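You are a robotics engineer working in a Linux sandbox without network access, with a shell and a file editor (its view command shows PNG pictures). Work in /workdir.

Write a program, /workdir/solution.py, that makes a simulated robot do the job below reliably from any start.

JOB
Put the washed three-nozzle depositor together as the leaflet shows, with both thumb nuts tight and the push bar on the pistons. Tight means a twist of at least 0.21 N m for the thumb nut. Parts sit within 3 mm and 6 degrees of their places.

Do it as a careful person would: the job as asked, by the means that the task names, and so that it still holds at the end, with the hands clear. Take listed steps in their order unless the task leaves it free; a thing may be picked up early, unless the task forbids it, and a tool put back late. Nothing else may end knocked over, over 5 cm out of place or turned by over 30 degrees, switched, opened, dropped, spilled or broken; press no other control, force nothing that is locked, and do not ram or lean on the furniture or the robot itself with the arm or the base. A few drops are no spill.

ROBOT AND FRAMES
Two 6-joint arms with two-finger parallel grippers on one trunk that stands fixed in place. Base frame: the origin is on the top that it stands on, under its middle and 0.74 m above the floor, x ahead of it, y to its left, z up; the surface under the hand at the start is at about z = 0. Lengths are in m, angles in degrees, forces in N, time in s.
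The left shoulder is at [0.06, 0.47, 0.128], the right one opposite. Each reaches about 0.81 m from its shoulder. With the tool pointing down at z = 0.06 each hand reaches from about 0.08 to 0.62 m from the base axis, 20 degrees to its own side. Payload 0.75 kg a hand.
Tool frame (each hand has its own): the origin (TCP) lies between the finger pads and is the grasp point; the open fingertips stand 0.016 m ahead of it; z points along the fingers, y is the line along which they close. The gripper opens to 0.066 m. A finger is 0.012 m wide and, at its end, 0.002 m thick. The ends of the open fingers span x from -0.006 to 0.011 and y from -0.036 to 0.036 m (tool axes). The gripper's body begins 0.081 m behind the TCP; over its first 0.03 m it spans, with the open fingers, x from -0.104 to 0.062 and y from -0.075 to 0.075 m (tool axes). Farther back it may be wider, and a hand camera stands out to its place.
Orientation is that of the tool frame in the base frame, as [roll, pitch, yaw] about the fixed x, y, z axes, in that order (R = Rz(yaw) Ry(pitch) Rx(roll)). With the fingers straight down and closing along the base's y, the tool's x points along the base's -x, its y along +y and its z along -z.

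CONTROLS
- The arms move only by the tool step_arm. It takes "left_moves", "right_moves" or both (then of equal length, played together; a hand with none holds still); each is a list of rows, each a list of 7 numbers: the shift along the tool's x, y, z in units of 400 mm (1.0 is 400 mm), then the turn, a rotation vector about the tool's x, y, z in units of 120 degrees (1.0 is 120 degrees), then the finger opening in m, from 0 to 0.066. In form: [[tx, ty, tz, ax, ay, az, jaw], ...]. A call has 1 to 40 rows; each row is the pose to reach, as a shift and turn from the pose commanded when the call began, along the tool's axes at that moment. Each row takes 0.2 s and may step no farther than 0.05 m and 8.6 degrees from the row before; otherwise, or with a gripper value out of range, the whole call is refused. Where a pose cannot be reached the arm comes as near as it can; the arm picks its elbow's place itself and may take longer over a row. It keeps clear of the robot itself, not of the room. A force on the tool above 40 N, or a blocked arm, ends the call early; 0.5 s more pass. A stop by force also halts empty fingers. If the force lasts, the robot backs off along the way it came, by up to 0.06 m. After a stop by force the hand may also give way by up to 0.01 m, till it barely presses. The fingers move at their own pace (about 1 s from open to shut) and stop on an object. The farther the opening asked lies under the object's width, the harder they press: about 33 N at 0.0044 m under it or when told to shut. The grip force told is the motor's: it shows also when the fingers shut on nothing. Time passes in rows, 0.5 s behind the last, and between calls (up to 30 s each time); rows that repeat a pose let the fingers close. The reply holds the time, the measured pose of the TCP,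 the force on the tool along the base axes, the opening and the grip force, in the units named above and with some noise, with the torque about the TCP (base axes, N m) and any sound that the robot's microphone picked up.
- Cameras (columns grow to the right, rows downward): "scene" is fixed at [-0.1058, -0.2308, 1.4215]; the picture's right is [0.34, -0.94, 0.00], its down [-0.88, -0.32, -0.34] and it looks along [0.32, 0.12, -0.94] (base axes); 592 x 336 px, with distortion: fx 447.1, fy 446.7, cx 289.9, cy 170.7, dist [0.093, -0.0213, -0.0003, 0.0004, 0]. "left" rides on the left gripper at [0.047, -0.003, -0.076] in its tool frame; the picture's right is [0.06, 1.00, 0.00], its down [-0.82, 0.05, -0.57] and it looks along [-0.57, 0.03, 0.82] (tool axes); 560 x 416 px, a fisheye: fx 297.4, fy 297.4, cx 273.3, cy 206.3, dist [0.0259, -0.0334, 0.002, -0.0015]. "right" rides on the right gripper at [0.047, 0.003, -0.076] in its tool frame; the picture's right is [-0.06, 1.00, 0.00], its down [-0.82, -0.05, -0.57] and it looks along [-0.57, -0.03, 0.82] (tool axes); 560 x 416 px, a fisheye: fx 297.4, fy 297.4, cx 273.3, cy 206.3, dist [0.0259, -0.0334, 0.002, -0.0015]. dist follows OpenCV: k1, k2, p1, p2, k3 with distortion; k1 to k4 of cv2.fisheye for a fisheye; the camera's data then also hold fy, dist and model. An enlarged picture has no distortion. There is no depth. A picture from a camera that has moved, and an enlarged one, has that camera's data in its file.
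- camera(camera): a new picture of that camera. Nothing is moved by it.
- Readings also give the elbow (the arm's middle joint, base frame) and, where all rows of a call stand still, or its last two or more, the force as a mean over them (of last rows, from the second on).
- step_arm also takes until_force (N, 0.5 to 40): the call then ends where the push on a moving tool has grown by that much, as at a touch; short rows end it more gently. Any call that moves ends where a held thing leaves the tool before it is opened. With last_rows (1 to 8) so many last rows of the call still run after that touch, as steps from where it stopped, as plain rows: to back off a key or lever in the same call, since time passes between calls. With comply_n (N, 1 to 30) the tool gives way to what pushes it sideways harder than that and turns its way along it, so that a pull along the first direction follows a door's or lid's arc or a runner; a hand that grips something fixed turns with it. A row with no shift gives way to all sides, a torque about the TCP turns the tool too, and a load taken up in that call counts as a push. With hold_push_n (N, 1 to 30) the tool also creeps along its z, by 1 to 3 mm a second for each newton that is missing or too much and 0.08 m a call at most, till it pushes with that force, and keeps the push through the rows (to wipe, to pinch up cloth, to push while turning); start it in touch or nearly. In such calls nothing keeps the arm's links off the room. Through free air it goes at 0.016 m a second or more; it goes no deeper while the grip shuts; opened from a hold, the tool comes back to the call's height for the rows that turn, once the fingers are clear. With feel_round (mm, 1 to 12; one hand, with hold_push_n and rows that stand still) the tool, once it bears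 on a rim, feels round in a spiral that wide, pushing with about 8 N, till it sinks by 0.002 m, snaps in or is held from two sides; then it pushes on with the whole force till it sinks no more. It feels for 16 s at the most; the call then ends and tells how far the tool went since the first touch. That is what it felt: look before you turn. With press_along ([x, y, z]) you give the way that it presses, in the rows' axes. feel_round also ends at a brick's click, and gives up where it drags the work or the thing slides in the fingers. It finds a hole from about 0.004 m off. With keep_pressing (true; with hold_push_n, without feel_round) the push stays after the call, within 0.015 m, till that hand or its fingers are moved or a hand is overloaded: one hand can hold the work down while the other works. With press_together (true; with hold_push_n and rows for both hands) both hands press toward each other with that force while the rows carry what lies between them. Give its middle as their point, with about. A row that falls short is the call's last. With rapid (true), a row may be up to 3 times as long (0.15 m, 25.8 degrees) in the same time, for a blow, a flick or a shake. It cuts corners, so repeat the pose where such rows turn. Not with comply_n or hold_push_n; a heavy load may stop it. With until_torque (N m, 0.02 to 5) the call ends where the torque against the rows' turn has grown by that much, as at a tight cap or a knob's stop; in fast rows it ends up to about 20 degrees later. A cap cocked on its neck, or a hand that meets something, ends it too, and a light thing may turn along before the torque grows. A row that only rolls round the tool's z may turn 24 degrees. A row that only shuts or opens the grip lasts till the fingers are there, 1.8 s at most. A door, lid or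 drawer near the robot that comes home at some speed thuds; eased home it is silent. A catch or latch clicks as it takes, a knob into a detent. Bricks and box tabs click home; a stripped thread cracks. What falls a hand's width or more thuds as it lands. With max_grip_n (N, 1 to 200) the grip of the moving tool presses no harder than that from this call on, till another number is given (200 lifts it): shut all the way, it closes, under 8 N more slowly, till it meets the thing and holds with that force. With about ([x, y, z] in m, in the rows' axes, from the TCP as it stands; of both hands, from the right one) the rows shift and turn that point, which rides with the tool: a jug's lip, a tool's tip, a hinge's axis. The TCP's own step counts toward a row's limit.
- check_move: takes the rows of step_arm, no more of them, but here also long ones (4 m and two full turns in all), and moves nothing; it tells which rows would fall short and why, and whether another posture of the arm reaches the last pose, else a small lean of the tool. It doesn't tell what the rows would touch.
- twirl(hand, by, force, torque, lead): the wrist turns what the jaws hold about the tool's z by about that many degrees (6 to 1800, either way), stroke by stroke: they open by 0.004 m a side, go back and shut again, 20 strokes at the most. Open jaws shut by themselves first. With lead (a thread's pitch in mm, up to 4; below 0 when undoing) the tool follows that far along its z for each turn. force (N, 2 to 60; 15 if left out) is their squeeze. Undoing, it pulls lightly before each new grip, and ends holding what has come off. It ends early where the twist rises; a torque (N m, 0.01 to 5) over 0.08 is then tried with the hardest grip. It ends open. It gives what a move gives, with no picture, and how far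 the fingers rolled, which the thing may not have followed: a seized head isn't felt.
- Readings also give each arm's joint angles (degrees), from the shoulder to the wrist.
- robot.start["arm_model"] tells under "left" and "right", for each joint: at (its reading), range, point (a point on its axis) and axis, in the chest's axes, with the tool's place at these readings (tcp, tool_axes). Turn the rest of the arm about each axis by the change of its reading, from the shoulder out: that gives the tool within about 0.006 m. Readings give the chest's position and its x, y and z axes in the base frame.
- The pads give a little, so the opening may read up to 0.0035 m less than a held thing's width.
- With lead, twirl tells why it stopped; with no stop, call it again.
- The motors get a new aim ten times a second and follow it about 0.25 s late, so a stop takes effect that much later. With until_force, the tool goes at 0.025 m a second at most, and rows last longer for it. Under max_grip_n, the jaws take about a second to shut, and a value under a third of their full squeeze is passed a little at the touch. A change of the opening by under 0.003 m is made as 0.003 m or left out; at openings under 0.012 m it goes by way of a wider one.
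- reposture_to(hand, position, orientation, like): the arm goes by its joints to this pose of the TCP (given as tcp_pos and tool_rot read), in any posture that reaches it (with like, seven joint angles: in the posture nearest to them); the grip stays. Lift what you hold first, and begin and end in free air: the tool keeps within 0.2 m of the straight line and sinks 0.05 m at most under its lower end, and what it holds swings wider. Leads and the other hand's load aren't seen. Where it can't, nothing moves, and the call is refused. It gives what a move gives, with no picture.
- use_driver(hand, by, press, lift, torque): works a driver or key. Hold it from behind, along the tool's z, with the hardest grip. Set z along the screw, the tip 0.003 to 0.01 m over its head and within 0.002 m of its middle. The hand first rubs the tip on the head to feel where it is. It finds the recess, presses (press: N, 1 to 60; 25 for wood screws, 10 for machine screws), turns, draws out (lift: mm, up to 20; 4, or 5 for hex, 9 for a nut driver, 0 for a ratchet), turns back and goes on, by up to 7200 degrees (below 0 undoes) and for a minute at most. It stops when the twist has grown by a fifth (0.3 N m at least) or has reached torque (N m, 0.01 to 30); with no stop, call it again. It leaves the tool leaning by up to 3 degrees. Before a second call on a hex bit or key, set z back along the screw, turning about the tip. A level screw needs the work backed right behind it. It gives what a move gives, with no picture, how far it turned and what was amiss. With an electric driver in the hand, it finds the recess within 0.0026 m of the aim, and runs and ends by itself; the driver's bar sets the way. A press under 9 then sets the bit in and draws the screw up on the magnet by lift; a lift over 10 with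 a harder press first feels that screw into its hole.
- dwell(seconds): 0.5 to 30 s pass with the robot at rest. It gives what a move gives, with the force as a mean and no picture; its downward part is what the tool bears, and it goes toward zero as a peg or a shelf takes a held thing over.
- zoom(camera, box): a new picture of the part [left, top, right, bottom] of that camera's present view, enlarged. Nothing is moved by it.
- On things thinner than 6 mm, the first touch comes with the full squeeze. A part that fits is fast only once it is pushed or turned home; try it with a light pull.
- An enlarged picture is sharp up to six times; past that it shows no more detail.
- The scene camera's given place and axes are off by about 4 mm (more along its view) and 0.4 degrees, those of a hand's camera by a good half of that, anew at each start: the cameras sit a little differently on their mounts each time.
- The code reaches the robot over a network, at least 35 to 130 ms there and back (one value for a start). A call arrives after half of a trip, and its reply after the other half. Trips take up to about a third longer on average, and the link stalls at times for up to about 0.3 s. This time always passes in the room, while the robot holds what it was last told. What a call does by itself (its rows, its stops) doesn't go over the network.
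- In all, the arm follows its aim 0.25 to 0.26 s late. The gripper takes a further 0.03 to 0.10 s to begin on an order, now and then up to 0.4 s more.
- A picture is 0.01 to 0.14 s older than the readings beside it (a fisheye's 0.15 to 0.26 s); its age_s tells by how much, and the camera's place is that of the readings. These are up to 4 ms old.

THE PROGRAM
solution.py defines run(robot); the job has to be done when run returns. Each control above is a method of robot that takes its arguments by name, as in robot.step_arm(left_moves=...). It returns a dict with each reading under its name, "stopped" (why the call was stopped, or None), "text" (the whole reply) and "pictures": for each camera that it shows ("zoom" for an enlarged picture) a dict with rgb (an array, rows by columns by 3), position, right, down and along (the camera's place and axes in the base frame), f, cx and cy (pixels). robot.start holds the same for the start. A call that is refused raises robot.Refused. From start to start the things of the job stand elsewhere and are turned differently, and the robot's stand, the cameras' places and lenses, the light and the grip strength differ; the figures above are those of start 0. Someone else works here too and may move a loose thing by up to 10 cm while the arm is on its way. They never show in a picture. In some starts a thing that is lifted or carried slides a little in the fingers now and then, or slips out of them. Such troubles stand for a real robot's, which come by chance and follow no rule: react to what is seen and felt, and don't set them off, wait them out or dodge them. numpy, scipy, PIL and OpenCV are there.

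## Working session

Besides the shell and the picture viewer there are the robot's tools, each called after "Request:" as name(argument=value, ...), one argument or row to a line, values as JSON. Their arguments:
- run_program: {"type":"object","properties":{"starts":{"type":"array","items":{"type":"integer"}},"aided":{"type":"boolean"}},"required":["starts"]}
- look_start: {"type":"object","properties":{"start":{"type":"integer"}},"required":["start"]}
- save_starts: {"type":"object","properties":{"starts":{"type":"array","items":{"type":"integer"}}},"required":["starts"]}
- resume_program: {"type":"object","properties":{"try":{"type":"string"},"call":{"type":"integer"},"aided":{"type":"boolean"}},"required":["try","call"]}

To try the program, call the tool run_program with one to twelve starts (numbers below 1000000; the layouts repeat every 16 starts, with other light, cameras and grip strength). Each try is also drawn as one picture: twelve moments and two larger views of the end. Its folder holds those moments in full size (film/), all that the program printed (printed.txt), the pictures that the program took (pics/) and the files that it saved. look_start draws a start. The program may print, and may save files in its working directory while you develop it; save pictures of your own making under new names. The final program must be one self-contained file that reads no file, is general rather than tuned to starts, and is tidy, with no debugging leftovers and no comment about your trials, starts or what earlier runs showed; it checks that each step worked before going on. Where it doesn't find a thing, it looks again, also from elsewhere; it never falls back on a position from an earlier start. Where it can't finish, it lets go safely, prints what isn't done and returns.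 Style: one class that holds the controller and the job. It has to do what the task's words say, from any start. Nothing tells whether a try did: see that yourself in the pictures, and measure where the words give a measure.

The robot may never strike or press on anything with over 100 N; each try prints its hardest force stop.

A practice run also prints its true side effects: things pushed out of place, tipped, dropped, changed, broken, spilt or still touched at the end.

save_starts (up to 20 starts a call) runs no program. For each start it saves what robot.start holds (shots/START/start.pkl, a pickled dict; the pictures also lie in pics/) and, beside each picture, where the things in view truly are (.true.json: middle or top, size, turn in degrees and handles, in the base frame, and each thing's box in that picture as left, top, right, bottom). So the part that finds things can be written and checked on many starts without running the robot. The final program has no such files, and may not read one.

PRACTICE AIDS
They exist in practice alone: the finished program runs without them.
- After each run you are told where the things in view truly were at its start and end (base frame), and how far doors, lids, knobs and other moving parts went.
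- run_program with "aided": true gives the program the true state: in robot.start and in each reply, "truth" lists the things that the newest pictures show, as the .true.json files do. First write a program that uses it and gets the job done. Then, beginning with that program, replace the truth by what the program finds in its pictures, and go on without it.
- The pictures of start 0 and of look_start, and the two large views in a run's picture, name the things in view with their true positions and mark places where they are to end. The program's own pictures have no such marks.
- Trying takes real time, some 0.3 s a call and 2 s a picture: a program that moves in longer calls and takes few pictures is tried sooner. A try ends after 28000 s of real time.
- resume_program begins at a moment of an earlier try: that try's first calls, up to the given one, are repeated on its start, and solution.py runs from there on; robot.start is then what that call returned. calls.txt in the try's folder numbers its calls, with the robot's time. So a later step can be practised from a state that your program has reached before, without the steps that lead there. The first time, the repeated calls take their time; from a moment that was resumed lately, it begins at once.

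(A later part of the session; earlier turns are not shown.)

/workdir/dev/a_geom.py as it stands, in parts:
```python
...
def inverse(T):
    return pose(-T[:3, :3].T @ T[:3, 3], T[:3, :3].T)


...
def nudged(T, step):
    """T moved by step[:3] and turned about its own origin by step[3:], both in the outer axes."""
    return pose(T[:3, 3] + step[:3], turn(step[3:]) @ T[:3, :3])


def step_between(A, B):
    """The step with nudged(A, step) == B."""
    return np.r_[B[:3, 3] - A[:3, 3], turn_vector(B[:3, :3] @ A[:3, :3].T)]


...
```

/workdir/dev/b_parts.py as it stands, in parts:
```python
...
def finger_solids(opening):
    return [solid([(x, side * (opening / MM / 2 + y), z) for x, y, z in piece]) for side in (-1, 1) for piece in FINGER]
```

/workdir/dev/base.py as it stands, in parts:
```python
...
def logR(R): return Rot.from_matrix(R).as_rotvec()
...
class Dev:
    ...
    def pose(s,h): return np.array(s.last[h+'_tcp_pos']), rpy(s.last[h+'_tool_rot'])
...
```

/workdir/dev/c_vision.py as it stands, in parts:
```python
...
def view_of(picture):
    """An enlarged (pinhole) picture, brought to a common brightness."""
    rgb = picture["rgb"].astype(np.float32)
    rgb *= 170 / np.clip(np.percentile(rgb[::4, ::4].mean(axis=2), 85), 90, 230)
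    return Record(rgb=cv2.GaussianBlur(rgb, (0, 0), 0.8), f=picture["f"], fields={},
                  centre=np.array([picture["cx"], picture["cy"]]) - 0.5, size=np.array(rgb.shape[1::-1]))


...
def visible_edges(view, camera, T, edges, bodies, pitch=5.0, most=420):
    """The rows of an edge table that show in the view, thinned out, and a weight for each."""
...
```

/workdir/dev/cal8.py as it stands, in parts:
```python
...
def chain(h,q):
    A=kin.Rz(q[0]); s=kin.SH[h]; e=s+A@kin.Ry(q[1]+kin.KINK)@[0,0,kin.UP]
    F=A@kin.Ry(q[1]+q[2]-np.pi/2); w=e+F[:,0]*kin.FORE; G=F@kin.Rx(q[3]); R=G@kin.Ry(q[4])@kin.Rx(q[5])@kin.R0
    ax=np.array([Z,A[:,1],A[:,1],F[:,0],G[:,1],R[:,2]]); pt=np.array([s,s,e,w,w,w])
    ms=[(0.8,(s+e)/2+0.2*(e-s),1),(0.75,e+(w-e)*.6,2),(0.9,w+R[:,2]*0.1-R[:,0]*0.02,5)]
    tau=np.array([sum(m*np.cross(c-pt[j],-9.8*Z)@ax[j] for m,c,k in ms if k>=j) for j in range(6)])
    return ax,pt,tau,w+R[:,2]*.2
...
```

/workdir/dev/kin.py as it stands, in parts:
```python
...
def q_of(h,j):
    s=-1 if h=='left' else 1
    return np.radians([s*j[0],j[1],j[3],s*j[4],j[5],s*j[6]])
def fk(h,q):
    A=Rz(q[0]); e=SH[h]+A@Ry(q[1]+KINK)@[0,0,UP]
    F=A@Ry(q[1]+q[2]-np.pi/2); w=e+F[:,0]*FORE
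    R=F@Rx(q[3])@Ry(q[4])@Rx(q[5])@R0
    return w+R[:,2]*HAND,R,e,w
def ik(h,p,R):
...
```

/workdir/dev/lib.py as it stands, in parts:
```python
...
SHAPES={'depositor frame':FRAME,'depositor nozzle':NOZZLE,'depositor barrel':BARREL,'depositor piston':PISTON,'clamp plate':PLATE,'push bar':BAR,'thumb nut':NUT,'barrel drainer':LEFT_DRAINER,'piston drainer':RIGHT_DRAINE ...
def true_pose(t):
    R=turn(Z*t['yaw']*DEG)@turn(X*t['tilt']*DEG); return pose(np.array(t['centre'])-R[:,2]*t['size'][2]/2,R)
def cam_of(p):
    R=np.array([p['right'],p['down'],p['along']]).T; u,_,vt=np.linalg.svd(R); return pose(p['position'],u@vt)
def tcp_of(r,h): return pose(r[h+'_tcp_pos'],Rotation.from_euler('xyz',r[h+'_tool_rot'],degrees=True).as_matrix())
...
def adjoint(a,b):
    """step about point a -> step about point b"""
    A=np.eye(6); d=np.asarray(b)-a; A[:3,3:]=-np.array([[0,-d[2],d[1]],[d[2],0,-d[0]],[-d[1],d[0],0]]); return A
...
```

Request:
run_program(
  starts=[2],
  aided=true,
)

```text
start 2: the program ran to its end; ended at 80 s after 105 calls; force stops 0; side effects: none; picture: runs/007_start2/film.png
truly, at the start (base frame, m): depositor frame middle [0.253, 0.025, 0.086], turned -76.0 degrees; depositor nozzle middle [0.328, 0.362, 0.04], turned -90.0 degrees; depositor barrel middle [0.502, 0.367, 0.019], turned -91.0 degrees; depositor piston middle [0.439, -0.135, 0.074], turned -77.0 degrees; depositor nozzle middle [0.328, 0.3, 0.04], turned -90.0 degrees; depositor barrel middle [0.442, 0.292, 0.048], turned 24.0 degrees; depositor piston middle [0.383, -0.466, 0.011], turned -8.0 degrees; depositor nozzle middle [0.328, 0.238, 0.04], turned -90.0 degrees; depositor barrel middle [0.268, 0.202, 0.048], turned 59.0 degrees; depositor piston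 middle [0.439, -0.363, 0.074], turned -164.0 degrees; clamp plate middle [0.268, -0.25, 0.024], turned -90.0 degrees; push bar middle [0.344, -0.25, 0.027], turned -90.0 degrees; thumb nut middle [0.219, 0.334, 0.01], turned 109.0 degrees; thumb nut middle [0.449, 0.217, 0.017], turned -92.0 degrees; piston drainer middle [0.34, -0.25, 0.01], turned -90.0 degrees; depositor leaflet middle [0.611, 0.051, 0.133], turned -89.0 degrees
truly, at the end (base frame, m): depositor frame middle [0.253, 0.025, 0.086], turned -76.0 degrees; depositor nozzle middle [0.328, 0.362, 0.04], turned -90.0 degrees; depositor barrel middle [0.502, 0.367, 0.019], turned -91.0 degrees; depositor piston middle [0.439, -0.135, 0.074], turned -77.0 degrees; depositor nozzle middle [0.328, 0.3, 0.04], turned -90.0 degrees; depositor barrel middle [0.442, 0.292, 0.048], turned 24.0 degrees; depositor piston middle [0.383, -0.466, 0.011], turned -8.0 degrees; depositor nozzle middle [0.328, 0.238, 0.04], turned -90.0 degrees; depositor barrel middle [0.268, 0.202, 0.048], turned 59.0 degrees; depositor piston middle [0.439, -0.363, 0.074], turned -164.0 degrees; clamp plate middle [0.268, -0.25, 0.024], turned -90.0 degrees; push bar middle [0.344, -0.25, 0.027], turned -90.0 degrees; thumb nut middle [0.219, 0.334, 0.01], turned 109.0 degrees; thumb nut middle [0.449, 0.217, 0.017], turned -92.0 degrees; barrel drainer middle [0.34, 0.3, 0.024], turned -90.0 degrees; piston drainer middle [0.34, -0.25, 0.01], turned -90.0 degrees
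```

```bash
cd /workdir; cat >> dev/lib.py <<'E'
def truth_items(L):
    th={}
    for p in L:
        for t in p['truth']: th[(t['name'],tuple(t['centre']))]=t
    return [(true_pose(t),SHAPES[t['name']]) for t in th.values()]
def hand_error(p,items,e0=np.zeros(6),sig=1.0,use=None,reps=2,rng=np.random.default_rng(0)):
    h=p['cam']; v=view_of(p); tcp=tcp_of(p['read'],h); M=inverse(tcp)@cam_of(p); best=None; hand=finger_solids(p['read'][h+'_width'])+HAND_BODY
    for rep in range(reps):
        e=e0.copy(); P=np.diag(np.r_[[.007]*3,[3*DEG]*3]**2)*sig**2; log=[]; tot=0
        cand=[(T,f) for T,f in items if f in (use or (FRAME,LEFT_DRAINER,RIGHT_DRAINER,PLATE,BAR))]
        cand.sort(key=lambda a:-len(visible_edges(v,tcp@M,a[0],a[1].edges,[(tcp,hand)],most=2000)))
        for T,f in cand:
            tool=nudged(tcp,e); cam=tool@M; A=-adjoint(tool[:3,3],T[:3,3])
            bodies=[(a,b.solids) for a,b in items if a is not T]+[(tool,hand)]
            F=np.diag(np.r_[[.0004]*2,.0002,.001,.001,.005]**2)
            r=fit(v,cam,T,A@P@A.T+F,f,bodies,rng)
            if r is None: continue
            log.append((f.name[:6],r.count,round(float(r.support),2)))
            if r.support<0.35: continue
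            tot+=r.count*(r.support-0.2)
            K=np.linalg.inv(np.eye(6)+r.information@F); H=K@r.information; g=K@(r.pull+r.information@step_between(T,r.seen_at))
            P=np.linalg.inv(np.linalg.inv(P)+A.T@H@A); d=P@A.T@g; e=step_between(tcp,nudged(tool,d))
        if best is None or tot>best[0]: best=(tot,e,nudged(tcp,e)@M,log)
    return best[1:]
E
cat > dev/cal9.py <<'E'
exec(open('/workdir/dev/lib.py').read())
import kin
L=pickle.load(open(sys.argv[1]+'/log.pkl','rb')); items=truth_items(L); E=[]
exec(open('dev/cal8.py').read().split("for s in (2,7,12)")[0].split("'rb'))")[1])
for p in L:
    e,cam,log=hand_error(p,items,use=[FRAME]); E.append(e)
m=np.median(E,0); p0=np.array(L[24]['read']['left_tcp_pos'])
for p,e in zip(L,E):
    q=kin.q_of('left',p['read']['left_joint angles']); ax,pt,tau,t=chain('left',q); J=np.vstack([np.cross(ax,t-pt).T,ax.T])
    print(p['tag'].ljust(12),p.get('age_s'),'read',((p['read']['left_tcp_pos']-p0)*1e3).round(1),'err',((e-m)[:3]*1e3).round(1),((e-m)[3:]/DEG).round(2),'joints',(np.linalg.solve(J,e-m)/DEG).round(2))
print(tau)
E
python3 dev/cal9.py runs/007_start2
```

```text
j0 1 now     0.251 read [1.1 2.2 0.8] err [6.3 3.7 0.2] [-0.01  0.26  0.88] joints [ 1.07  0.15 -0.25 -0.22  0.23  0.18]
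j0 1 later   0.249 read [0.9 2.  0.8] err [-0.5 -0.   0.2] [ 0.03 -0.07  0.02] joints [-0.09 -0.05  0.04  0.08  0.01 -0.11]
j0 -1 now    0.251 read [-3.5 -1.9  0.8] err [-6.7 -2.9  0.5] [-0.06 -0.49 -0.9 ] joints [-1.13 -0.45  0.55  0.38 -0.41 -0.2 ]
j0 -1 later  0.226 read [-3.2 -1.7  0.8] err [ 0.5 -0.1 -0.2] [ 0.06  0.14 -0.05] joints [ 0.09  0.16 -0.2  -0.09  0.16  0.13]
j1 1 now     0.237 read [  0.9  -3.  -17.6] err [-0.1 -0.2 -2.1] [0.21 0.25 0.04] joints [ 0.02  0.24  0.05 -0.1   0.02 -0.02]
j1 1 later   0.235 read [  1.   -2.6 -16.5] err [-0.1  0.1  0.4] [-0.04  0.01  0.02] joints [ 0.01 -0.06  0.01 -0.03  0.02 -0.02]
j1 -1 now    0.227 read [-3.6  2.2 17.5] err [0.1 0.5 1.9] [-0.22 -0.01  0.  ] joints [ 0.1  -0.19 -0.09 -0.11  0.09  0.09]
j1 -1 later  0.225 read [-3.6  2.  16. ] err [ 0.4 -0.2 -0.5] [0.08 0.13 0.  ] joints [ 0.06  0.17 -0.15 -0.07  0.11  0.05]
j2 1 now     0.227 read [-3.2  1.9 -6.2] err [-0.5  1.  -2.2] [ 0.28  0.46 -0.03] joints [ 0.13  0.11  0.27 -0.24  0.1   0.15]
j2 1 later   0.225 read [-3.1  1.8 -5.9] err [-0.3  0.2  0.4] [-0.01 -0.09  0.05] joints [-0.05 -0.1   0.06  0.07 -0.02 -0.09]
j2 -1 now    0.25 read [-0.2 -2.7  1.2] err [ 1.6 -2.1  6.1] [-0.68 -0.27 -0.02] joints [ 0.1   0.11 -1.33 -0.13  0.5   0.11]
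j2 -1 later  0.234 read [-0.4 -1.9 -0.7] err [-0.2  0.3  0.2] [-0.04 -0.1   0.04] joints [-0.03 -0.15  0.19  0.06 -0.12 -0.07]
j3 1 now     0.227 read [ 2.3  1.2 -2.2] err [1.7 1.  1.4] [ 0.28 -0.72  0.1 ] joints [-0.09 -0.08 -0.15  0.75  0.09 -0.15]
j3 1 later   0.225 read [ 1.5  1.1 -2.7] err [-0.6  0.3  0.2] [-0.02 -0.08  0.09] joints [-0.07 -0.16  0.2   0.05 -0.1  -0.16]
j3 -1 now    0.227 read [-3.7 -1.9 -2.6] err [-1.9 -1.6 -0.1] [-0.33  0.69 -0.14] joints [ 0.02  0.13 -0.15 -0.76  0.11  0.13]
j3 -1 later  0.225 read [-3.  -1.4 -2.3] err [ 0.3  0.1 -0.1] [-0.04  0.14 -0.03] joints [ 0.11  0.06 -0.07 -0.14  0.05  0.13]
j4 1 now     0.227 read [-3.4  2.4 -2.3] err [ 0.3  1.3 -0.1] [0.35 0.17 0.02] joints [ 0.11  0.09 -0.11  0.04  0.4   0.09]
j4 1 later   0.235 read [-2.9  1.7 -2.3] err [ 0.5 -0.2 -0. ] [-0.01  0.18 -0.03] joints [ 0.11  0.15 -0.22 -0.16  0.15  0.13]
j4 -1 now    0.227 read [ 0.8 -3.3 -0.6] err [ 0.8 -1.6  0.1] [-0.44 -0.38 -0.01] joints [-0.06 -0.05  0.05  0.09 -0.57 -0.04]
j4 -1 later  0.245 read [ 0.7 -3.  -0.6] err [-0.3  0.   0.1] [ 0.02 -0.06 -0.  ] joints [-0.06 -0.05  0.05  0.06 -0.02 -0.05]
j5 1 now     0.237 read [-0.9  0.   1.6] err [-0.4  0.2  0.1] [-0.01 -0.1  -0.41] joints [-0.07 -0.12  0.16  0.08 -0.1   0.34]
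j5 1 later   0.245 read [-0.9  0.   1.6] err [-0.3  0.1  0.1] [ 0.   -0.09  0.04] joints [-0.07 -0.09  0.11  0.07 -0.07 -0.1 ]
j5 -1 now    0.237 read [-1.8 -1.3  0.8] err [ 0.9  0.1 -0.2] [0.08 0.07 0.44] joints [ 0.11  0.16 -0.19 -0.02  0.14 -0.33]
j5 -1 later  0.235 read [-1.8 -1.3  0.8] err [ 0.5 -0.1 -0.2] [ 0.03  0.17 -0.07] joints [ 0.1   0.16 -0.19 -0.13  0.15  0.16]
step 1       0.237 read [0. 0. 0.] err [-0.3  0.1 -0. ] [ 0.04 -0.06 -0.  ] joints [-0.06 -0.05  0.08  0.07 -0.03 -0.06]
step 1       0.228 read [ 2.2  1.5 -0.3] err [-0.3  0.   0.1] [ 0.03 -0.06  0.01] joints [-0.05 -0.04  0.04  0.06 -0.   -0.06]
step 1       0.23 read [ 4.7  3.2 -0.4] err [-0.2 -0.2  0.1] [-0.03 -0.02  0.03] joints [-0.04 -0.01  0.    0.   -0.02 -0.07]
step 1       0.231 read [ 7.3  4.9 -0.3] err [ 0.3 -0.1  0. ] [-0.05  0.25 -0.04] joints [ 0.14  0.13 -0.19 -0.23  0.16  0.16]
step -1      0.223 read [ 5.5  4.2 -1.3] err [ 0.5  0.1 -0.1] [-0.06  0.26  0.02] joints [ 0.17  0.11 -0.15 -0.26  0.13  0.14]
step -1      0.224 read [ 2.9  2.4 -1.3] err [-0.3 -0.1  0.2] [-0.   -0.06  0.04] joints [-0.07 -0.04  0.01  0.05 -0.01 -0.1 ]
step -1      0.226 read [ 0.3  0.6 -1.3] err [-0.3  0.1 -0.1] [ 0.02 -0.05  0.02] joints [-0.05 -0.06  0.1   0.05 -0.05 -0.07]
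step -1      0.251 read [-2.1 -0.9 -1.4] err [-0.3 -0.  -0. ] [ 0.02 -0.06 -0.  ] joints [-0.06 -0.05  0.07  0.06 -0.04 -0.06]
step -1      0.242 read [-3.9 -2.1 -1.3] err [ 0.5 -0.  -0.4] [ 0.05  0.16 -0.02] joints [ 0.11  0.15 -0.13 -0.11  0.11  0.12]
step -1      0.244 read [-6.7 -3.6 -1.1] err [ 0.9 -0.1 -0.3] [ 0.01  0.13 -0.03] joints [ 0.14  0.17 -0.18 -0.1   0.09  0.17]
step 1       0.235 read [-6.7 -3.6 -1.1] err [ 0.9 -0.1 -0.3] [ 0.03  0.12 -0.04] joints [ 0.14  0.17 -0.2  -0.09  0.11  0.17]
step 1       0.237 read [-4.  -1.8 -1.3] err [ 0.4 -0.1 -0.3] [ 0.04  0.16 -0.04] joints [ 0.1   0.14 -0.15 -0.12  0.12  0.13]
step 1       0.238 read [-1.   0.1 -1.1] err [-0.3  0.4  0.2] [-0.09 -0.07  0.05] joints [-0.02 -0.19  0.23  0.02 -0.16 -0.07]
step 1       0.24 read [ 1.6  1.8 -1.4] err [ 0.3 -0.1 -0.2] [-0.01  0.19 -0.02] joints [ 0.11  0.13 -0.15 -0.16  0.12  0.12]
[ 0.          7.07301504  4.11583845 -0.07879972  0.15156252 -0.00011522]
```

```bash
cd /workdir; cat runs/006_start2/printed.txt | tail -4 | cut -c1-900; cat runs/007_start2/calls.txt | head -20; python3 - <<'E'
import pickle
d=pickle.load(open('shots/2/start.pkl','rb')); print(d['text'][:1500]); print(d['arm_model']['left'])
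L=pickle.load(open('runs/007_start2/log.pkl','rb'))
for p in L[1:12:2]: print(p['tag'],p['read']['left_force'],p['read']['left_ft_torque'],p['read']['left_joint angles'])
E
```

```text
0 [[-0.5, -1.6, -2.0, -2.4, -2.9, -4.0, -4.0, -4.0, -3.7, -3.3, -2.1, -1.7, -0.2, 0.3, 0.5, 0.5, 0.5, 0.5, 0.5, 0.5, 0.5, 0.5], [-0.9, -2.1, -2.3, -2.5, -2.8, -3.1, -3.1, -3.1, -2.8, -2.5, -1.7, -2.1, -2.4, -2.9, -2.7, -2.7, -2.7, -2.7, -2.7, -2.7, -2.7, -2.8], [0.3, 0.2, 0.2, 0.4, 0.4, 0.2, 0.2, 0.1, 0.1, -0.3, 0.1, 0.6, 0.8, 0.7, 0.8, 0.8, 0.8, 0.8, 0.8, 0.8, 0.8, 0.9]] 243.7
1 [[0.0, -0.4, -0.7, -0.7, -0.5, -0.1, -0.1, -0.1, 0.1, 0.1, 0.1, -0.6, -0.7, -0.2, -0.2, -0.2, -0.2, -0.2, -0.2, -0.2, -0.2, -0.2], [0.0, 0.7, 1.3, 2.0, 2.4, 2.9, 3.2, 3.2, 2.7, 2.6, 2.0, 2.0, 0.6, -0.6, -0.7, -0.7, -0.7, -0.7, -0.7, -0.7, -0.7, -0.6], [0.0, -1.2, -3.1, -4.1, -5.3, -5.8, -7.0, -7.0, -6.1, -6.0, -5.5, -4.3, -2.6, -0.3, -0.3, -0.3, -0.3, -0.3, -0.3, -0.3, -0.3, -0.3]] 260.5
2 [[0.0, 0.1, -0.4, -0.2, -0.1, 0.1, -0.2, 0.1, 0.0, -0.1, -0.4, -0.3, -0.6, -0.7, -0.7, -0.7, -0.7, -0.7, -0.7, -0.7, -0.7, -0.4], [-0.1, -0.3, -0.4, -0.7, -0.2, -0.5, -0.3, -0.1, 0.1, 0.2, 0.9, 0.8, 1.3, 1.1, 1.1, 1.1, 1.1, 1.1, 1.1, 1.1, 1.1, 0.6], [0.0, -0.5, -2.4, -2.5, -4.7, -5.1, -5.3, -5.3, -5.2, -5.2, -5.5, -3.6, -3.3, -1.7, -1.6, -1.6, -1.6, -1.6, -1.6, -1.6, -1.6, -1.6]] 277.2
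1 1.5 s step_arm
2 3.0 s step_arm
3 3.8 s step_arm
4 4.8 s step_arm
5 5.7 s step_arm
6 5.8 s zoom
7 7.3 s dwell
8 7.4 s zoom
9 8.6 s step_arm
10 9.5 s step_arm
11 9.6 s zoom
12 11.2 s dwell
13 11.2 s zoom
14 12.2 s step_arm
15 13.4 s step_arm
16 13.4 s zoom
17 15.0 s dwell
18 15.1 s zoom
19 16.2 s step_arm
20 17.3 s step_arm
clock: 0.0
left_tcp_pos: [0.288, 0.0353, 0.2426]
left_tool_rot: [179.4, -0.4, 179.9]
left_force: [1.1, -2.2, 1.3]
left_ft_torque: [0.09, -0.01, 0.05]
left_width: 0.066
left_grip_force: 0.0
left_joint angles: [62.3, 31.3, 0.0, 41.4, 0.1, 108.0, 62.1]
left_elbow: [0.1559, 0.2868, 0.353]
right_tcp_pos: [0.3381, -0.2463, 0.2433]
right_tool_rot: [-179.5, -0.6, 180.0]
right_force: [0.0, 0.4, 0.9]
right_ft_torque: [0.0, -0.03, -0.02]
right_width: 0.066
right_grip_force: 0.0
right_joint angles: [38.8, 0.1, 0.0, 87.0, 0.0, 93.7, 38.7]
right_elbow: [0.1069, -0.432, 0.4281]
chest position: [0.0, 0.0001, 0.128]
chest axes: [[1.0, 0.0, 0.0], [0.0, 1.0, 0.0], [0.0, 0.0, 1.0]]
{'at': [62.3, 31.33, 0.0, 41.42, 0.08, 108.01, 62.15], 'range': [[-175.0, 175.0], [-104.0, 70.0], [0.0, 0.0], [2.0, 178.0], [-175.0, 175.0], [-105.0, 126.0], [-175.0, 175.0]], 'point': [[0.06, 0.47, -0.048], [0.06, 0.47, 0.0], [0.06, 0.47, 0.0], [0.1562, 0.2869, 0.2253], [0.2449, 0.1177, 0.2846], [0.2893, 0.0332, 0.3143], [0.2886, 0.0344, 0.2096]], 'axis': [[0.0, 0.0, -1.0], [0.8854, 0.4648, 0.0], [0.0, 0.0, 0.0], [0.8854, 0.4648, 0.0], [-0.4439, 0.8455, -0.2966], [0.8856, 0.4645, -0.0014], [0.0074, -0.0111, 0.9999]], 'slides': [False, False, False, False, False, False, False], 'tcp': [0.2879, 0.0354, 0.1146], 'tool_axes': [[-1.0, 0.0022, 0.0066], [0.0023, 0.9999, 0.0111], [-0.0066, 0.0111, -0.9999]]}
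j0 1 later [0.8, -0.3, -3.7] [0.08, 0.14, 0.01] [57.8, 15.0, 0.0, 71.8, 0.1, 93.4, 27.6]
j0 -1 later [4.4, -7.3, 2.2] [0.11, -0.03, 0.03] [58.4, 15.0, 0.0, 71.8, 0.3, 93.1, 27.7]
j1 1 later [7.3, -11.1, 1.7] [0.28, 0.26, 0.01] [58.2, 17.4, 0.0, 71.5, 0.0, 93.5, 28.0]
j1 -1 later [-6.4, 11.3, -5.7] [-0.25, -0.19, 0.01] [58.3, 13.1, 0.0, 71.6, 0.2, 93.3, 27.8]
j2 1 later [-8.4, 14.6, -6.4] [0.06, 0.14, -0.02] [58.3, 15.4, 0.0, 72.5, 0.0, 93.5, 27.8]
j2 -1 later [3.9, -8.5, 7.4] [0.29, 0.24, 0.02] [58.2, 15.5, 0.0, 71.4, 0.1, 93.2, 27.8]
```

```bash
cd /workdir; cat > dev/e5.py <<'E'
def run(robot):
    d=Dev(robot); h='left'; out=[]
    p,R=d.pose(h); C=[p,R]
    def cmd(q,tag,n=1,rest=0):
        rows=[]; qa=ik(h,*C)
        for i in range(1,n+1):
            p,R,_,_=fk(h,qa+(q-qa)*i/n); rows.append([*map(float,C[1].T@(p-C[0])/0.4),*map(float,np.degrees(logR(C[1].T@R))/120),0.066])
        r=d.last=robot.step_arm(left_moves=rows+rows[-1:]*rest); C[:]=[p,R]
        out.append((tag,q.copy(),{k:v for k,v in r.items() if k not in('pictures','truth')}))
    q0=ik(h,[0.29,0.10,0.22],tool(-30))
    cmd(q0,'go',12)
    for j in range(6):
        for a in [0.5,1,2,3,2.5,2,1.5,1,0.5,0,-1,-2,-1.5,-1,-.5,0]:
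            cmd(q0+np.eye(6)[j]*np.radians(a),f'j{j}',1,2)
    cmd(q0+np.eye(6)[1]*np.radians(5),'big',3)
    for k in range(4): cmd(q0+np.eye(6)[1]*np.radians(5),'hold')
    cmd(q0,'big',3)
    for k in range(4): cmd(q0,'hold')
    pickle.dump(out,open('log.pkl','wb'))
E
(cat dev/base.py; sed '/^if __name__/,$d' dev/kin.py; cat dev/e5.py) > solution.py
```

```text
(no output)
```

Request:
run_program(
  starts=[2],
)

```text
start 2: the program ran to its end; ended at 123 s after 107 calls; force stops 0; side effects: none; picture: runs/008_start2/film.png
truly, at the start (base frame, m): depositor frame middle [0.253, 0.025, 0.086], turned -76.0 degrees; depositor nozzle middle [0.328, 0.362, 0.04], turned -90.0 degrees; depositor barrel middle [0.502, 0.367, 0.019], turned -91.0 degrees; depositor piston middle [0.439, -0.135, 0.074], turned -77.0 degrees; depositor nozzle middle [0.328, 0.3, 0.04], turned -90.0 degrees; depositor barrel middle [0.442, 0.292, 0.048], turned 24.0 degrees; depositor piston middle [0.383, -0.466, 0.011], turned -8.0 degrees; depositor nozzle middle [0.328, 0.238, 0.04], turned -90.0 degrees; depositor barrel middle [0.268, 0.202, 0.048], turned 59.0 degrees; depositor piston middle [0.439, -0.363, 0.074], turned -164.0 degrees; clamp plate middle [0.268, -0.25, 0.024], turned -90.0 degrees; push bar middle [0.344, -0.25, 0.027], turned -90.0 degrees; thumb nut middle [0.219, 0.334, 0.01], turned 109.0 degrees; thumb nut middle [0.449, 0.217, 0.017], turned -92.0 degrees; piston drainer middle [0.34, -0.25, 0.01], turned -90.0 degrees; depositor leaflet middle [0.611, 0.051, 0.133], turned -89.0 degrees
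truly, at the end (base frame, m): depositor frame middle [0.253, 0.025, 0.086], turned -76.0 degrees; depositor nozzle middle [0.328, 0.362, 0.04], turned -90.0 degrees; depositor barrel middle [0.502, 0.367, 0.019], turned -91.0 degrees; depositor piston middle [0.439, -0.135, 0.074], turned -77.0 degrees; depositor nozzle middle [0.328, 0.3, 0.04], turned -90.0 degrees; depositor barrel middle [0.442, 0.292, 0.048], turned 24.0 degrees; depositor piston middle [0.383, -0.466, 0.011], turned -8.0 degrees; depositor nozzle middle [0.328, 0.238, 0.04], turned -90.0 degrees; depositor barrel middle [0.268, 0.202, 0.048], turned 59.0 degrees; depositor piston middle [0.439, -0.363, 0.074], turned -164.0 degrees; clamp plate middle [0.268, -0.25, 0.024], turned -90.0 degrees; push bar middle [0.344, -0.25, 0.027], turned -90.0 degrees; thumb nut middle [0.219, 0.334, 0.01], turned 109.0 degrees; thumb nut middle [0.449, 0.217, 0.017], turned -92.0 degrees; piston drainer middle [0.34, -0.25, 0.01], turned -90.0 degrees; barrel drainer middle [0.34, 0.3, 0.024], turned -90.0 degrees
```

```bash
cd /workdir; cat > dev/cal10.py <<'E'
exec(open('/workdir/dev/lib.py').read())
import kin
exec(open('dev/cal8.py').read().split("for s in (2,7,12)")[0].split("'rb'))")[1])
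out=pickle.load(open(sys.argv[1]+'/log.pkl','rb')); q0=out[0][1]; rows={}
for tag,qc,r in out:
    T=tcp_of(r,'left'); q=kin.ik('left',T[:3,3],T[:3,:3]); ax,pt,tau,t=chain('left',q); J=np.vstack([np.cross(ax,t-pt).T,ax.T]); f=J.T@np.r_[r['left_force'],r['left_ft_torque']]
    if tag[0]=='j': j=int(tag[1]); rows.setdefault(j,[]).append(((qc-q0)[j]/DEG,(qc-q)[j]/DEG,f[j]))
    else: print(tag,r['clock'],((qc-q)/DEG).round(2),f.round(2))
for j in rows: print(j); print(np.array(rows[j]).T.round(2))
print(out[5][2]['text'])
E
python3 dev/cal10.py runs/008_start2
```

```text
go 3.0 [-0.08 -1.33  0.44  0.12 -0.17 -0.08] [-0.19 -0.73 -5.28 -0.02 -3.69 -0.02]
big 115.7 [-0.15  1.09 -0.32  0.06  0.07 -0.11] [ 0.23 -0.9   0.57  0.05  1.21  0.01]
hold 116.4 [-0.15  1.09 -0.34  0.06  0.09 -0.11] [-0.1  -0.76  0.86 -0.09  1.41  0.03]
hold 117.2 [-0.15  1.09 -0.34  0.06  0.09 -0.11] [ 0.31 -1.12  0.23  0.11  1.09  0.01]
hold 117.9 [-0.15  1.09 -0.34  0.06  0.09 -0.11] [ 0.24 -1.14  0.45  0.06  1.27 -0.02]
hold 118.7 [-0.15  1.09 -0.34  0.06  0.09 -0.11] [ 0.34 -0.69  0.54  0.12  1.09  0.  ]
big 119.9 [-0.2  -1.07 -0.3   0.03  0.03 -0.11] [-0.24  0.27 -3.66 -0.08 -2.91 -0.04]
hold 120.6 [-0.2  -1.07 -0.28  0.03  0.01 -0.11] [-0.25  0.54 -3.01 -0.09 -2.62 -0.02]
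hold 121.4 [-0.2  -1.07 -0.28  0.03  0.01 -0.11] [-0.55  0.58 -2.82 -0.24 -2.46 -0.03]
hold 122.1 [-0.2  -1.07 -0.28  0.03  0.01 -0.11] [-0.05  0.35 -3.22  0.01 -2.66 -0.02]
hold 122.9 [-0.2  -1.07 -0.28  0.03  0.01 -0.11] [-0.29  0.79 -2.95 -0.11 -2.72 -0.  ]
0
[[ 0.5   1.    2.    3.    2.5   2.    1.5   1.    0.5   0.   -1.   -2.   -1.5  -1.   -0.5   0.  ]
 [ 0.13 -0.03 -0.09  0.16 -0.23 -0.32 -0.32 -0.18 -0.14 -0.32 -0.16 -0.23  0.02  0.11  0.1   0.  ]
 [-0.4  -0.62 -0.12 -0.42 -0.02  0.28  0.02  0.09  0.7   0.33 -0.08 -0.07 -0.35 -0.38 -0.09 -0.42]]
1
[[ 0.5   1.    2.    3.    2.5   2.    1.5   1.    0.5   0.   -1.   -2.   -1.5  -1.   -0.5   0.  ]
 [-0.69 -0.2   0.82  1.04  0.53 -0.06 -0.54 -1.03 -1.25 -1.45 -1.03 -1.46 -0.92 -0.44  0.09  0.56]
 [-0.79  1.01 -0.38 -0.32 -0.99 -0.37 -0.52 -0.24  1.    2.08 -1.09  2.16  2.24  0.8   0.1  -0.35]]
2
[[ 0.5   1.    2.    3.    2.5   2.    1.5   1.    0.5   0.   -1.   -2.   -1.5  -1.   -0.5   0.  ]
 [ 0.36  0.29  0.25  0.1  -0.29 -0.25 -0.39 -0.43 -0.49 -0.97 -0.64 -0.63 -0.18  0.37 -0.06  0.04]
 [-2.45 -2.61 -3.   -0.79  4.48  4.69  5.02  4.89  3.21  3.16  4.78  1.72 -1.25 -2.08 -3.19 -2.67]]
3
[[ 0.5   1.    2.    3.    2.5   2.    1.5   1.    0.5   0.   -1.   -2.   -1.5  -1.   -0.5   0.  ]
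 [ 0.31  0.22  0.46  0.12  0.2   0.15 -0.35  0.05 -0.01 -0.06 -0.03 -0.04  0.15  0.33  0.34  0.3 ]
 [-0.1  -0.14 -0.14  0.05  0.07  0.16  0.32  0.02  0.04  0.03  0.08  0.07  0.07 -0.25 -0.06 -0.06]]
4
[[ 0.5   1.    2.    3.    2.5   2.    1.5   1.    0.5   0.   -1.   -2.   -1.5  -1.   -0.5   0.  ]
 [ 0.47  0.41  0.54  0.53  0.02 -0.36 -0.06  0.07 -0.28  0.04 -0.33 -0.19  0.31  0.61  0.22  0.5 ]
 [ 0.76  1.64  0.48 -0.35  2.04  2.8   1.02  0.7   2.66  0.7   3.22  0.9   0.37  0.14  1.05 -0.18]]
5
[[ 0.5   1.    2.    3.    2.5   2.    1.5   1.    0.5   0.   -1.   -2.   -1.5  -1.   -0.5   0.  ]
 [-0.22  0.24 -0.06  0.15 -0.34 -0.54 -0.54 -0.54 -0.24 -0.45 -0.39 -0.59 -0.09  0.01  0.01  0.11]
 [-0.03 -0.04 -0.07 -0.01  0.01  0.02  0.01 -0.    0.02  0.07  0.02  0.04 -0.02 -0.03 -0.03 -0.05]]
clock: 8.8
left_tcp_pos: [0.3082, 0.1097, 0.2113]
left_tool_rot: [179.5, -1.1, 152.7]
left_force: [9.9, -14.3, 2.6]
left_mean force: [9.98, -12.94, 3.66]
left_ft_torque: [0.1, 0.18, -0.04]
left_width: 0.066
left_grip_force: 0.0
left_joint angles: [55.4, 16.4, 0.0, 71.3, 0.1, 93.5, 28.1]
left_elbow: [0.1411, 0.353, 0.399]
right_tcp_pos: [0.3381, -0.2464, 0.2433]
right_tool_rot: [-179.4, -0.6, 180.0]
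right_force: [0.0, -1.9, -0.3]
right_mean force: [-1.06, -1.73, -1.59]
right_ft_torque: [0.15, -0.05, 0.02]
right_width: 0.066
right_grip_force: 0.1
right_joint angles: [38.8, 0.1, 0.0, 87.0, -0.1, 93.7, 38.7]
right_elbow: [0.1069, -0.432, 0.4281]
left joints allow a turn about the tool's z of: [200.0, -140.0]
chest position: [0.0, 0.0001, 0.128]
chest axes: [[1.0, 0.0, 0.0], [0.0, 1.0, 0.0], [0.0, 0.0, 1.0]]
```

```bash
cd /workdir
cat > dev/e6.py <<'E'
def run(robot):
    d=Dev(robot); out=[]; rng=np.random.default_rng(0); H=('left','right')
    C={h:list(d.pose(h)) for h in H}
    def cmd(qs,tag,n=1,rest=0,jaw=0.066):
        a={}
        for h,q in qs.items():
            rows=[]; qa=ik(h,*C[h])
            for i in range(1,n+1):
                p,R,_,_=fk(h,qa+(q-qa)*i/n); rows.append([*map(float,C[h][1].T@(p-C[h][0])/0.4),*map(float,np.degrees(logR(C[h][1].T@R))/120),jaw])
            a[h+'_moves']=rows+rows[-1:]*rest; C[h]=[p,R]
        r=d.last=robot.step_arm(**a)
        out.append((tag,{h:q.copy() for h,q in qs.items()},{k:v for k,v in r.items() if k not in('pictures','truth')}))
    for x,y,z in ((0.33,0.17,0.25),(0.33,0.3,0.24),(0.22,0.35,0.22),(0.40,0.14,0.25)):
        q0={h:ik(h,[x,y*s,z],tool(-30*s,8)) for h,s in zip(H,(1,-1))}
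        cmd(q0,'go',12)
        for k in range(4):
            sg=np.array([1,1,-1,1,1,1])*(-1)**k
            for a in (-1,1,2):
                v=sg*np.radians(a+rng.uniform(-.3,.3,6)); cmd({h:q0[h]+v for h in H},f'{k} {a}',1,1)
    h='left'
    cmd({h:ik(h,[0.2,0.25,0.25],tool(-30)),'right':ik('right',[0.3,-0.3,0.25],tool(0))},'go',12)
    cmd({h:ik(h,[0.11,0.16,0.2],tool(-90))},'go',12,jaw=0)
    for z in (0.12,0.06,0.03,0.02,0.015,0.01,0.005,0,-0.005,-0.01,-0.02,-0.03,-0.02,-0.01,0,0.01,0.02,0.03,0.04):
        cmd({h:ik(h,[0.11,0.16,z],tool(-90))},f'z {z}',3,2,jaw=0)
        if d.last['stopped']: print(d.last['text']); break
    pickle.dump(out,open('log.pkl','wb'))
E
(cat dev/base.py; sed '/^if __name__/,$d' dev/kin.py; cat dev/e6.py) > solution.py
```

```text
(no output)
```

Request:
run_program(
  starts=[2,7,12],
  aided=true,
)

```text
start 2: the program ran to its end; ended at 76 s after 62 calls; force stops 1, the hardest at 47 N; side effects: none; picture: runs/009_start2/film.png
truly, at the start (base frame, m): depositor frame middle [0.253, 0.025, 0.086], turned -76.0 degrees; depositor nozzle middle [0.328, 0.362, 0.04], turned -90.0 degrees; depositor barrel middle [0.502, 0.367, 0.019], turned -91.0 degrees; depositor piston middle [0.439, -0.135, 0.074], turned -77.0 degrees; depositor nozzle middle [0.328, 0.3, 0.04], turned -90.0 degrees; depositor barrel middle [0.442, 0.292, 0.048], turned 24.0 degrees; depositor piston middle [0.383, -0.466, 0.011], turned -8.0 degrees; depositor nozzle middle [0.328, 0.238, 0.04], turned -90.0 degrees; depositor barrel middle [0.268, 0.202, 0.048], turned 59.0 degrees; depositor piston middle [0.439, -0.363, 0.074], turned -164.0 degrees; clamp plate middle [0.268, -0.25, 0.024], turned -90.0 degrees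; push bar middle [0.344, -0.25, 0.027], turned -90.0 degrees; thumb nut middle [0.219, 0.334, 0.01], turned 109.0 degrees; thumb nut middle [0.449, 0.217, 0.017], turned -92.0 degrees; piston drainer middle [0.34, -0.25, 0.01], turned -90.0 degrees; depositor leaflet middle [0.611, 0.051, 0.133], turned -89.0 degrees
truly, at the end (base frame, m): depositor frame middle [0.253, 0.025, 0.086], turned -76.0 degrees; depositor nozzle middle [0.328, 0.362, 0.04], turned -90.0 degrees; depositor barrel middle [0.502, 0.367, 0.019], turned -91.0 degrees; depositor piston middle [0.439, -0.135, 0.074], turned -77.0 degrees; depositor nozzle middle [0.328, 0.3, 0.04], turned -90.0 degrees; depositor barrel middle [0.442, 0.292, 0.048], turned 24.0 degrees; depositor piston middle [0.383, -0.466, 0.011], turned -8.0 degrees; depositor nozzle middle [0.328, 0.238, 0.04], turned -90.0 degrees; depositor barrel middle [0.268, 0.202, 0.048], turned 59.0 degrees; depositor piston middle [0.439, -0.363, 0.074], turned -164.0 degrees; clamp plate middle [0.268, -0.25, 0.024], turned -90.0 degrees; push bar middle [0.344, -0.25, 0.027], turned -90.0 degrees; thumb nut middle [0.219, 0.334, 0.01], turned 109.0 degrees; thumb nut middle [0.449, 0.217, 0.017], turned -92.0 degrees; piston drainer middle [0.34, -0.25, 0.01], turned -90.0 degrees; barrel drainer middle [0.34, 0.3, 0.024], turned -90.0 degrees
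clock: 76.2
left_tcp_pos: [0.112, 0.1566, 0.0185]
left_tool_rot: [179.2, 1.5, 89.9]
left_force: [1.7, -3.0, 2.1]
left_ft_torque: [0.27, -0.01, -0.02]
left_width: 0.0
left_grip_force: 0.0
left_joint angles: [80.9, 6.0, 0.0, 126.4, -0.8, 46.1, -8.6]
left_elbow: [0.0738, 0.3812, 0.42]
right_tcp_pos: [0.3024, -0.2971, 0.2478]
right_tool_rot: [-179.9, -0.3, -179.6]
right_force: [2.6, 1.3, 3.5]
right_ft_torque: [-0.06, 0.3, 0.0]
right_width: 0.066
right_grip_force: 0.0
right_joint angles: [35.4, -11.4, 0.0, 98.7, 0.2, 93.0, 35.0]
right_elbow: [0.0592, -0.47, 0.4341]
left joints allow a turn about the tool's z of: [160.0, -180.0]
chest position: [0.0, 0.0001, 0.128]
chest axes: [[1.0, 0.0, 0.0], [0.0, 1.0, 0.0], [0.0, 0.0, 1.0]]
stops so far: 1, the hardest at 47 N
stopped in row 4 (left hand): the force on the tool passed its limit at 47 N (the readings are from after the stop); the commanded pose is now the measured one

start 7: the program crashed; ended at 0 s after 0 calls; force stops 0; side effects: none; picture: runs/009_start7/film.png
truly, at the start (base frame, m): depositor frame middle [0.233, 0.014, 0.086], turned 6.0 degrees; depositor nozzle middle [0.328, 0.362, 0.04], turned -90.0 degrees; depositor barrel middle [0.265, 0.452, 0.019], turned 1.0 degrees; depositor piston middle [0.352, -0.375, 0.074], turned -16.0 degrees; depositor nozzle middle [0.328, 0.3, 0.04], turned -90.0 degrees; depositor barrel middle [0.408, 0.3, 0.048], turned -90.0 degrees; depositor piston middle [0.406, -0.15, 0.074], turned -91.0 degrees; depositor nozzle middle [0.328, 0.238, 0.04], turned -90.0 degrees; depositor barrel middle [0.497, 0.23, 0.02], turned 90.0 degrees; depositor piston middle [0.434, -0.316, 0.074], turned 178.0 degrees; clamp plate middle [0.267, -0.255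, 0.024], turned -93.0 degrees; push bar middle [0.343, -0.259, 0.027], turned -93.0 degrees; thumb nut middle [0.445, 0.382, 0.017], turned -60.0 degrees; thumb nut middle [0.333, 0.191, 0.01], turned -42.0 degrees; piston drainer middle [0.339, -0.259, 0.01], turned -93.0 degrees; depositor leaflet middle [0.602, -0.009, 0.133], turned -90.0 degrees
truly, at the end (base frame, m): depositor frame middle [0.233, 0.014, 0.086], turned 6.0 degrees; depositor nozzle middle [0.328, 0.362, 0.04], turned -90.0 degrees; depositor barrel middle [0.265, 0.452, 0.019], turned 1.0 degrees; depositor piston middle [0.352, -0.375, 0.074], turned -16.0 degrees; depositor nozzle middle [0.328, 0.3, 0.04], turned -90.0 degrees; depositor barrel middle [0.408, 0.3, 0.048], turned -90.0 degrees; depositor piston middle [0.406, -0.15, 0.074], turned -91.0 degrees; depositor nozzle middle [0.328, 0.238, 0.04], turned -90.0 degrees; depositor barrel middle [0.497, 0.23, 0.02], turned 90.0 degrees; depositor piston middle [0.434, -0.316, 0.074], turned 178.0 degrees; clamp plate middle [0.267, -0.255, 0.024], turned -93.0 degrees; push bar middle [0.343, -0.259, 0.027], turned -93.0 degrees; thumb nut middle [0.445, 0.382, 0.017], turned -60.0 degrees; thumb nut middle [0.333, 0.191, 0.01], turned -42.0 degrees; piston drainer middle [0.339, -0.259, 0.01], turned -93.0 degrees; depositor leaflet middle [0.602, -0.009, 0.133], turned -90.0 degrees
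Traceback (most recent call last):
  File "solution.py", line 86, in run
    cmd(q0,'go',12)
    ~~~^^^^^^^^^^^^
  File "solution.py", line 80, in cmd
    p,R,_,_=fk(h,qa+(q-qa)*i/n); rows.append([*map(float,C[h][1].T@(p-C[h][0])/0.4),*map(float,np.degrees(logR(C[h][1].T@R))/120),jaw])
                     ~^~~
TypeError: unsupported operand type(s) for -: 'float' and 'NoneType'

start 12: the program ran to its end; ended at 72 s after 58 calls; force stops 1, the hardest at 40 N; side effects: dep frame is still touched; picture: runs/009_start12/film.png
truly, at the start (base frame, m): depositor frame middle [0.226, 0.046, 0.086], turned 173.0 degrees; depositor nozzle middle [0.33, 0.376, 0.04], turned -91.0 degrees; depositor barrel middle [0.41, 0.38, 0.048], turned -91.0 degrees; depositor piston middle [0.432, -0.038, 0.011], turned -176.0 degrees; depositor nozzle middle [0.328, 0.315, 0.04], turned -91.0 degrees; depositor barrel middle [0.435, 0.277, 0.048], turned 74.0 degrees; depositor piston middle [0.395, -0.455, 0.011], turned -9.0 degrees; depositor nozzle middle [0.327, 0.253, 0.04], turned -91.0 degrees; depositor barrel middle [0.454, 0.107, 0.04], turned 154.0 degrees; depositor piston middle [0.527, -0.317, 0.011], turned -100.0 degrees; clamp plate middle [0.274, -0.231, 0.024], turned -95.0 degrees; push bar middle [0.35, -0.237, 0.027], turned -95.0 degrees; thumb nut middle [0.219, 0.329, 0.011], turned 161.0 degrees; thumb nut middle [0.243, 0.242, 0.017], turned -3.0 degrees; piston drainer middle [0.346, -0.237, 0.01], turned -95.0 degrees; depositor leaflet middle [0.609, -0.017, 0.133], turned -94.0 degrees
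truly, at the end (base frame, m): depositor frame middle [0.226, 0.046, 0.086], turned 173.0 degrees; depositor nozzle middle [0.33, 0.376, 0.04], turned -91.0 degrees; depositor barrel middle [0.41, 0.38, 0.048], turned -91.0 degrees; depositor piston middle [0.432, -0.038, 0.011], turned -176.0 degrees; depositor nozzle middle [0.328, 0.315, 0.04], turned -91.0 degrees; depositor barrel middle [0.435, 0.277, 0.048], turned 74.0 degrees; depositor piston middle [0.395, -0.455, 0.011], turned -9.0 degrees; depositor nozzle middle [0.327, 0.253, 0.04], turned -91.0 degrees; depositor barrel middle [0.454, 0.107, 0.04], turned 154.0 degrees; depositor piston middle [0.527, -0.317, 0.011], turned -100.0 degrees; clamp plate middle [0.274, -0.231, 0.024], turned -95.0 degrees; push bar middle [0.35, -0.237, 0.027], turned -95.0 degrees; thumb nut middle [0.219, 0.329, 0.011], turned 161.0 degrees; thumb nut middle [0.243, 0.242, 0.017], turned -3.0 degrees; piston drainer middle [0.346, -0.237, 0.01], turned -95.0 degrees; barrel drainer middle [0.34, 0.314, 0.024], turned -91.0 degrees
clock: 72.1
left_tcp_pos: [0.1118, 0.1384, 0.0593]
left_tool_rot: [178.4, 7.5, 88.7]
left_force: [0.9, -2.0, -1.2]
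left_ft_torque: [-0.19, -0.07, -0.04]
left_width: 0.0
left_grip_force: 0.1
left_joint angles: [81.3, 0.5, 0.0, 124.1, -0.4, 47.8, -9.7]
left_elbow: [0.0691, 0.4079, 0.4269]
right_tcp_pos: [0.3022, -0.2984, 0.2473]
right_tool_rot: [-180.0, -0.3, -179.7]
right_force: [1.9, 2.1, 3.2]
right_ft_torque: [-0.23, 0.19, -0.04]
right_width: 0.066
right_grip_force: 0.1
right_joint angles: [35.2, -11.6, 0.0, 99.1, 0.2, 92.7, 34.8]
right_elbow: [0.0578, -0.4709, 0.4341]
left joints allow a turn about the tool's z of: [160.0, -180.0]
chest position: [0.0001, 0.0001, 0.1278]
chest axes: [[1.0, 0.0, 0.0], [0.0, 1.0, 0.0], [0.0, 0.0, 1.0]]
hardest press of base, trunk or arm so far: 37 N
stops so far: 1, the hardest at 40 N
stopped in row 4 (left hand): the force on the tool passed its limit at 40 N (the readings are from after the stop); the commanded pose is now the measured one
```

```bash
cd /workdir; cat > dev/cal11.py <<'E'
exec(open('/workdir/dev/lib.py').read())
import kin
exec(open('dev/cal8.py').read().split("for s in (2,7,12)")[0].split("'rb'))")[1])
for s in (2,7,12):
    out=pickle.load(open(f'runs/009_start{s}/log.pkl','rb'))
    for h in('left','right'):
        for g in range(4):
            lag=[]
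            for tag,qc,r in out[g*13+1:g*13+13]:
                T=tcp_of(r,h); q=kin.ik(h,T[:3,3],T[:3,:3]); lag.append((qc[h]-q)/DEG)
            tau=chain(h,q)[2]; lag=np.array(lag).reshape(2,2,3,6)[:,:,1:]*np.array([1,1,-1,1,1,1]); a,b=lag[:,0].reshape(-1,6),lag[:,1].reshape(-1,6)
            print(s,h[0],'tau',tau[1:3].round(1),'band',((a.mean(0)-b.mean(0))/2).round(2),'mid',((a.mean(0)+b.mean(0))/2).round(2),'sd',np.sqrt((a.var(0,ddof=1)+b.var(0,ddof=1))/2).round(2))
    if s!=12:
      for tag,qc,r in out[54:]:
        T=tcp_of(r,'left'); q=kin.ik('left',T[:3,3],T[:3,:3]); print(tag,(T[:3,3]*1e3).round(1),((qc['left']-q)/DEG).round(1),r['left_mean force'])
E
python3 dev/cal11.py
```

```text
2 l tau [5.8 4.3] band [0.12 0.99 0.38 0.21 0.28 0.18] mid [-0.25  0.03  0.38  0.33  0.16 -0.22] sd [0.09 0.17 0.17 0.1  0.19 0.15]
2 l tau [3.9 4.3] band [0.14 0.81 0.46 0.21 0.31 0.28] mid [-0.65  0.2   0.39  0.8   0.13 -0.67] sd [0.11 0.19 0.21 0.12 0.22 0.17]
2 l tau [1.3 4.3] band [-0.06  0.72  0.54  0.25  0.28 -0.07] mid [-0.95  0.75  0.51  0.75  0.23 -0.9 ] sd [0.25 0.11 0.12 0.16 0.13 0.25]
2 l tau [7.4 4.2] band [0.14 1.33 0.69 0.11 0.42 0.15] mid [-0.28  0.01  0.59  0.46  0.14 -0.24] sd [0.1  0.11 0.18 0.14 0.23 0.2 ]
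2 r tau [5.8 4.3] band [0.22 0.88 0.5  0.15 0.3  0.24] mid [-0.12 -0.18  0.24  0.15 -0.02 -0.04] sd [0.1  0.23 0.33 0.17 0.22 0.2 ]
2 r tau [4.  4.3] band [0.05 0.75 0.42 0.27 0.14 0.06] mid [ 0.02 -0.05  0.05 -0.12 -0.05  0.19] sd [0.08 0.09 0.15 0.06 0.08 0.09]
2 r tau [1.3 4.3] band [0.06 0.47 0.39 0.21 0.18 0.13] mid [-0.03  0.45  0.42  0.01  0.29  0.03] sd [0.23 0.13 0.1  0.19 0.17 0.3 ]
2 r tau [7.5 4.2] band [0.12 1.09 0.55 0.23 0.32 0.12] mid [ 0.04 -0.6   0.02  0.1  -0.1   0.1 ] sd [0.08 0.15 0.2  0.15 0.19 0.15]
z 0.12 [109.6 159.  127.9] [ 0.4  1.1  0.4 -0.6 -0.4  0.5] [0.69, -1.12, 6.11]
z 0.06 [109.5 157.6  66.4] [ 0.6  1.   0.2 -0.8 -0.1  0.7] [-0.28, -1.68, 6.5]
z 0.03 [110.  157.6  37. ] [ 0.5  1.1  0.2 -0.8 -0.2  0.7] [-0.94, -1.87, 6.49]
z 0.02 [110.9 157.4  26.1] [ 0.3  1.   0.1 -0.8 -0.   0.7] [0.33, -2.12, 6.47]
z 0.015 [110.9 156.7  21.7] [ 0.3  1.   0.2 -0.8 -0.1  0.7] [0.09, -2.22, 6.25]
z 0.01 [111.  156.9  18.4] [ 0.3  1.3  0.4 -0.9 -0.5  0.7] [-1.88, 1.1, 12.08]
z 0.005 [110.9 156.9  18.3] [ 0.3  2.1  0.5 -0.8 -1.3  0.6] [-0.66, 1.8, 30.25]Traceback (most recent call last):
  File "/workdir/dev/cal11.py", line 15, in <module>
    T=tcp_of(r,'left'); q=kin.ik('left',T[:3,3],T[:3,:3]); print(tag,(T[:3,3]*1e3).round(1),((qc['left']-q)/DEG).round(1),r['left_mean force'])
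                                                                                                                          ~^^^^^^^^^^^^^^^^^^^
KeyError: 'left_mean force'
```

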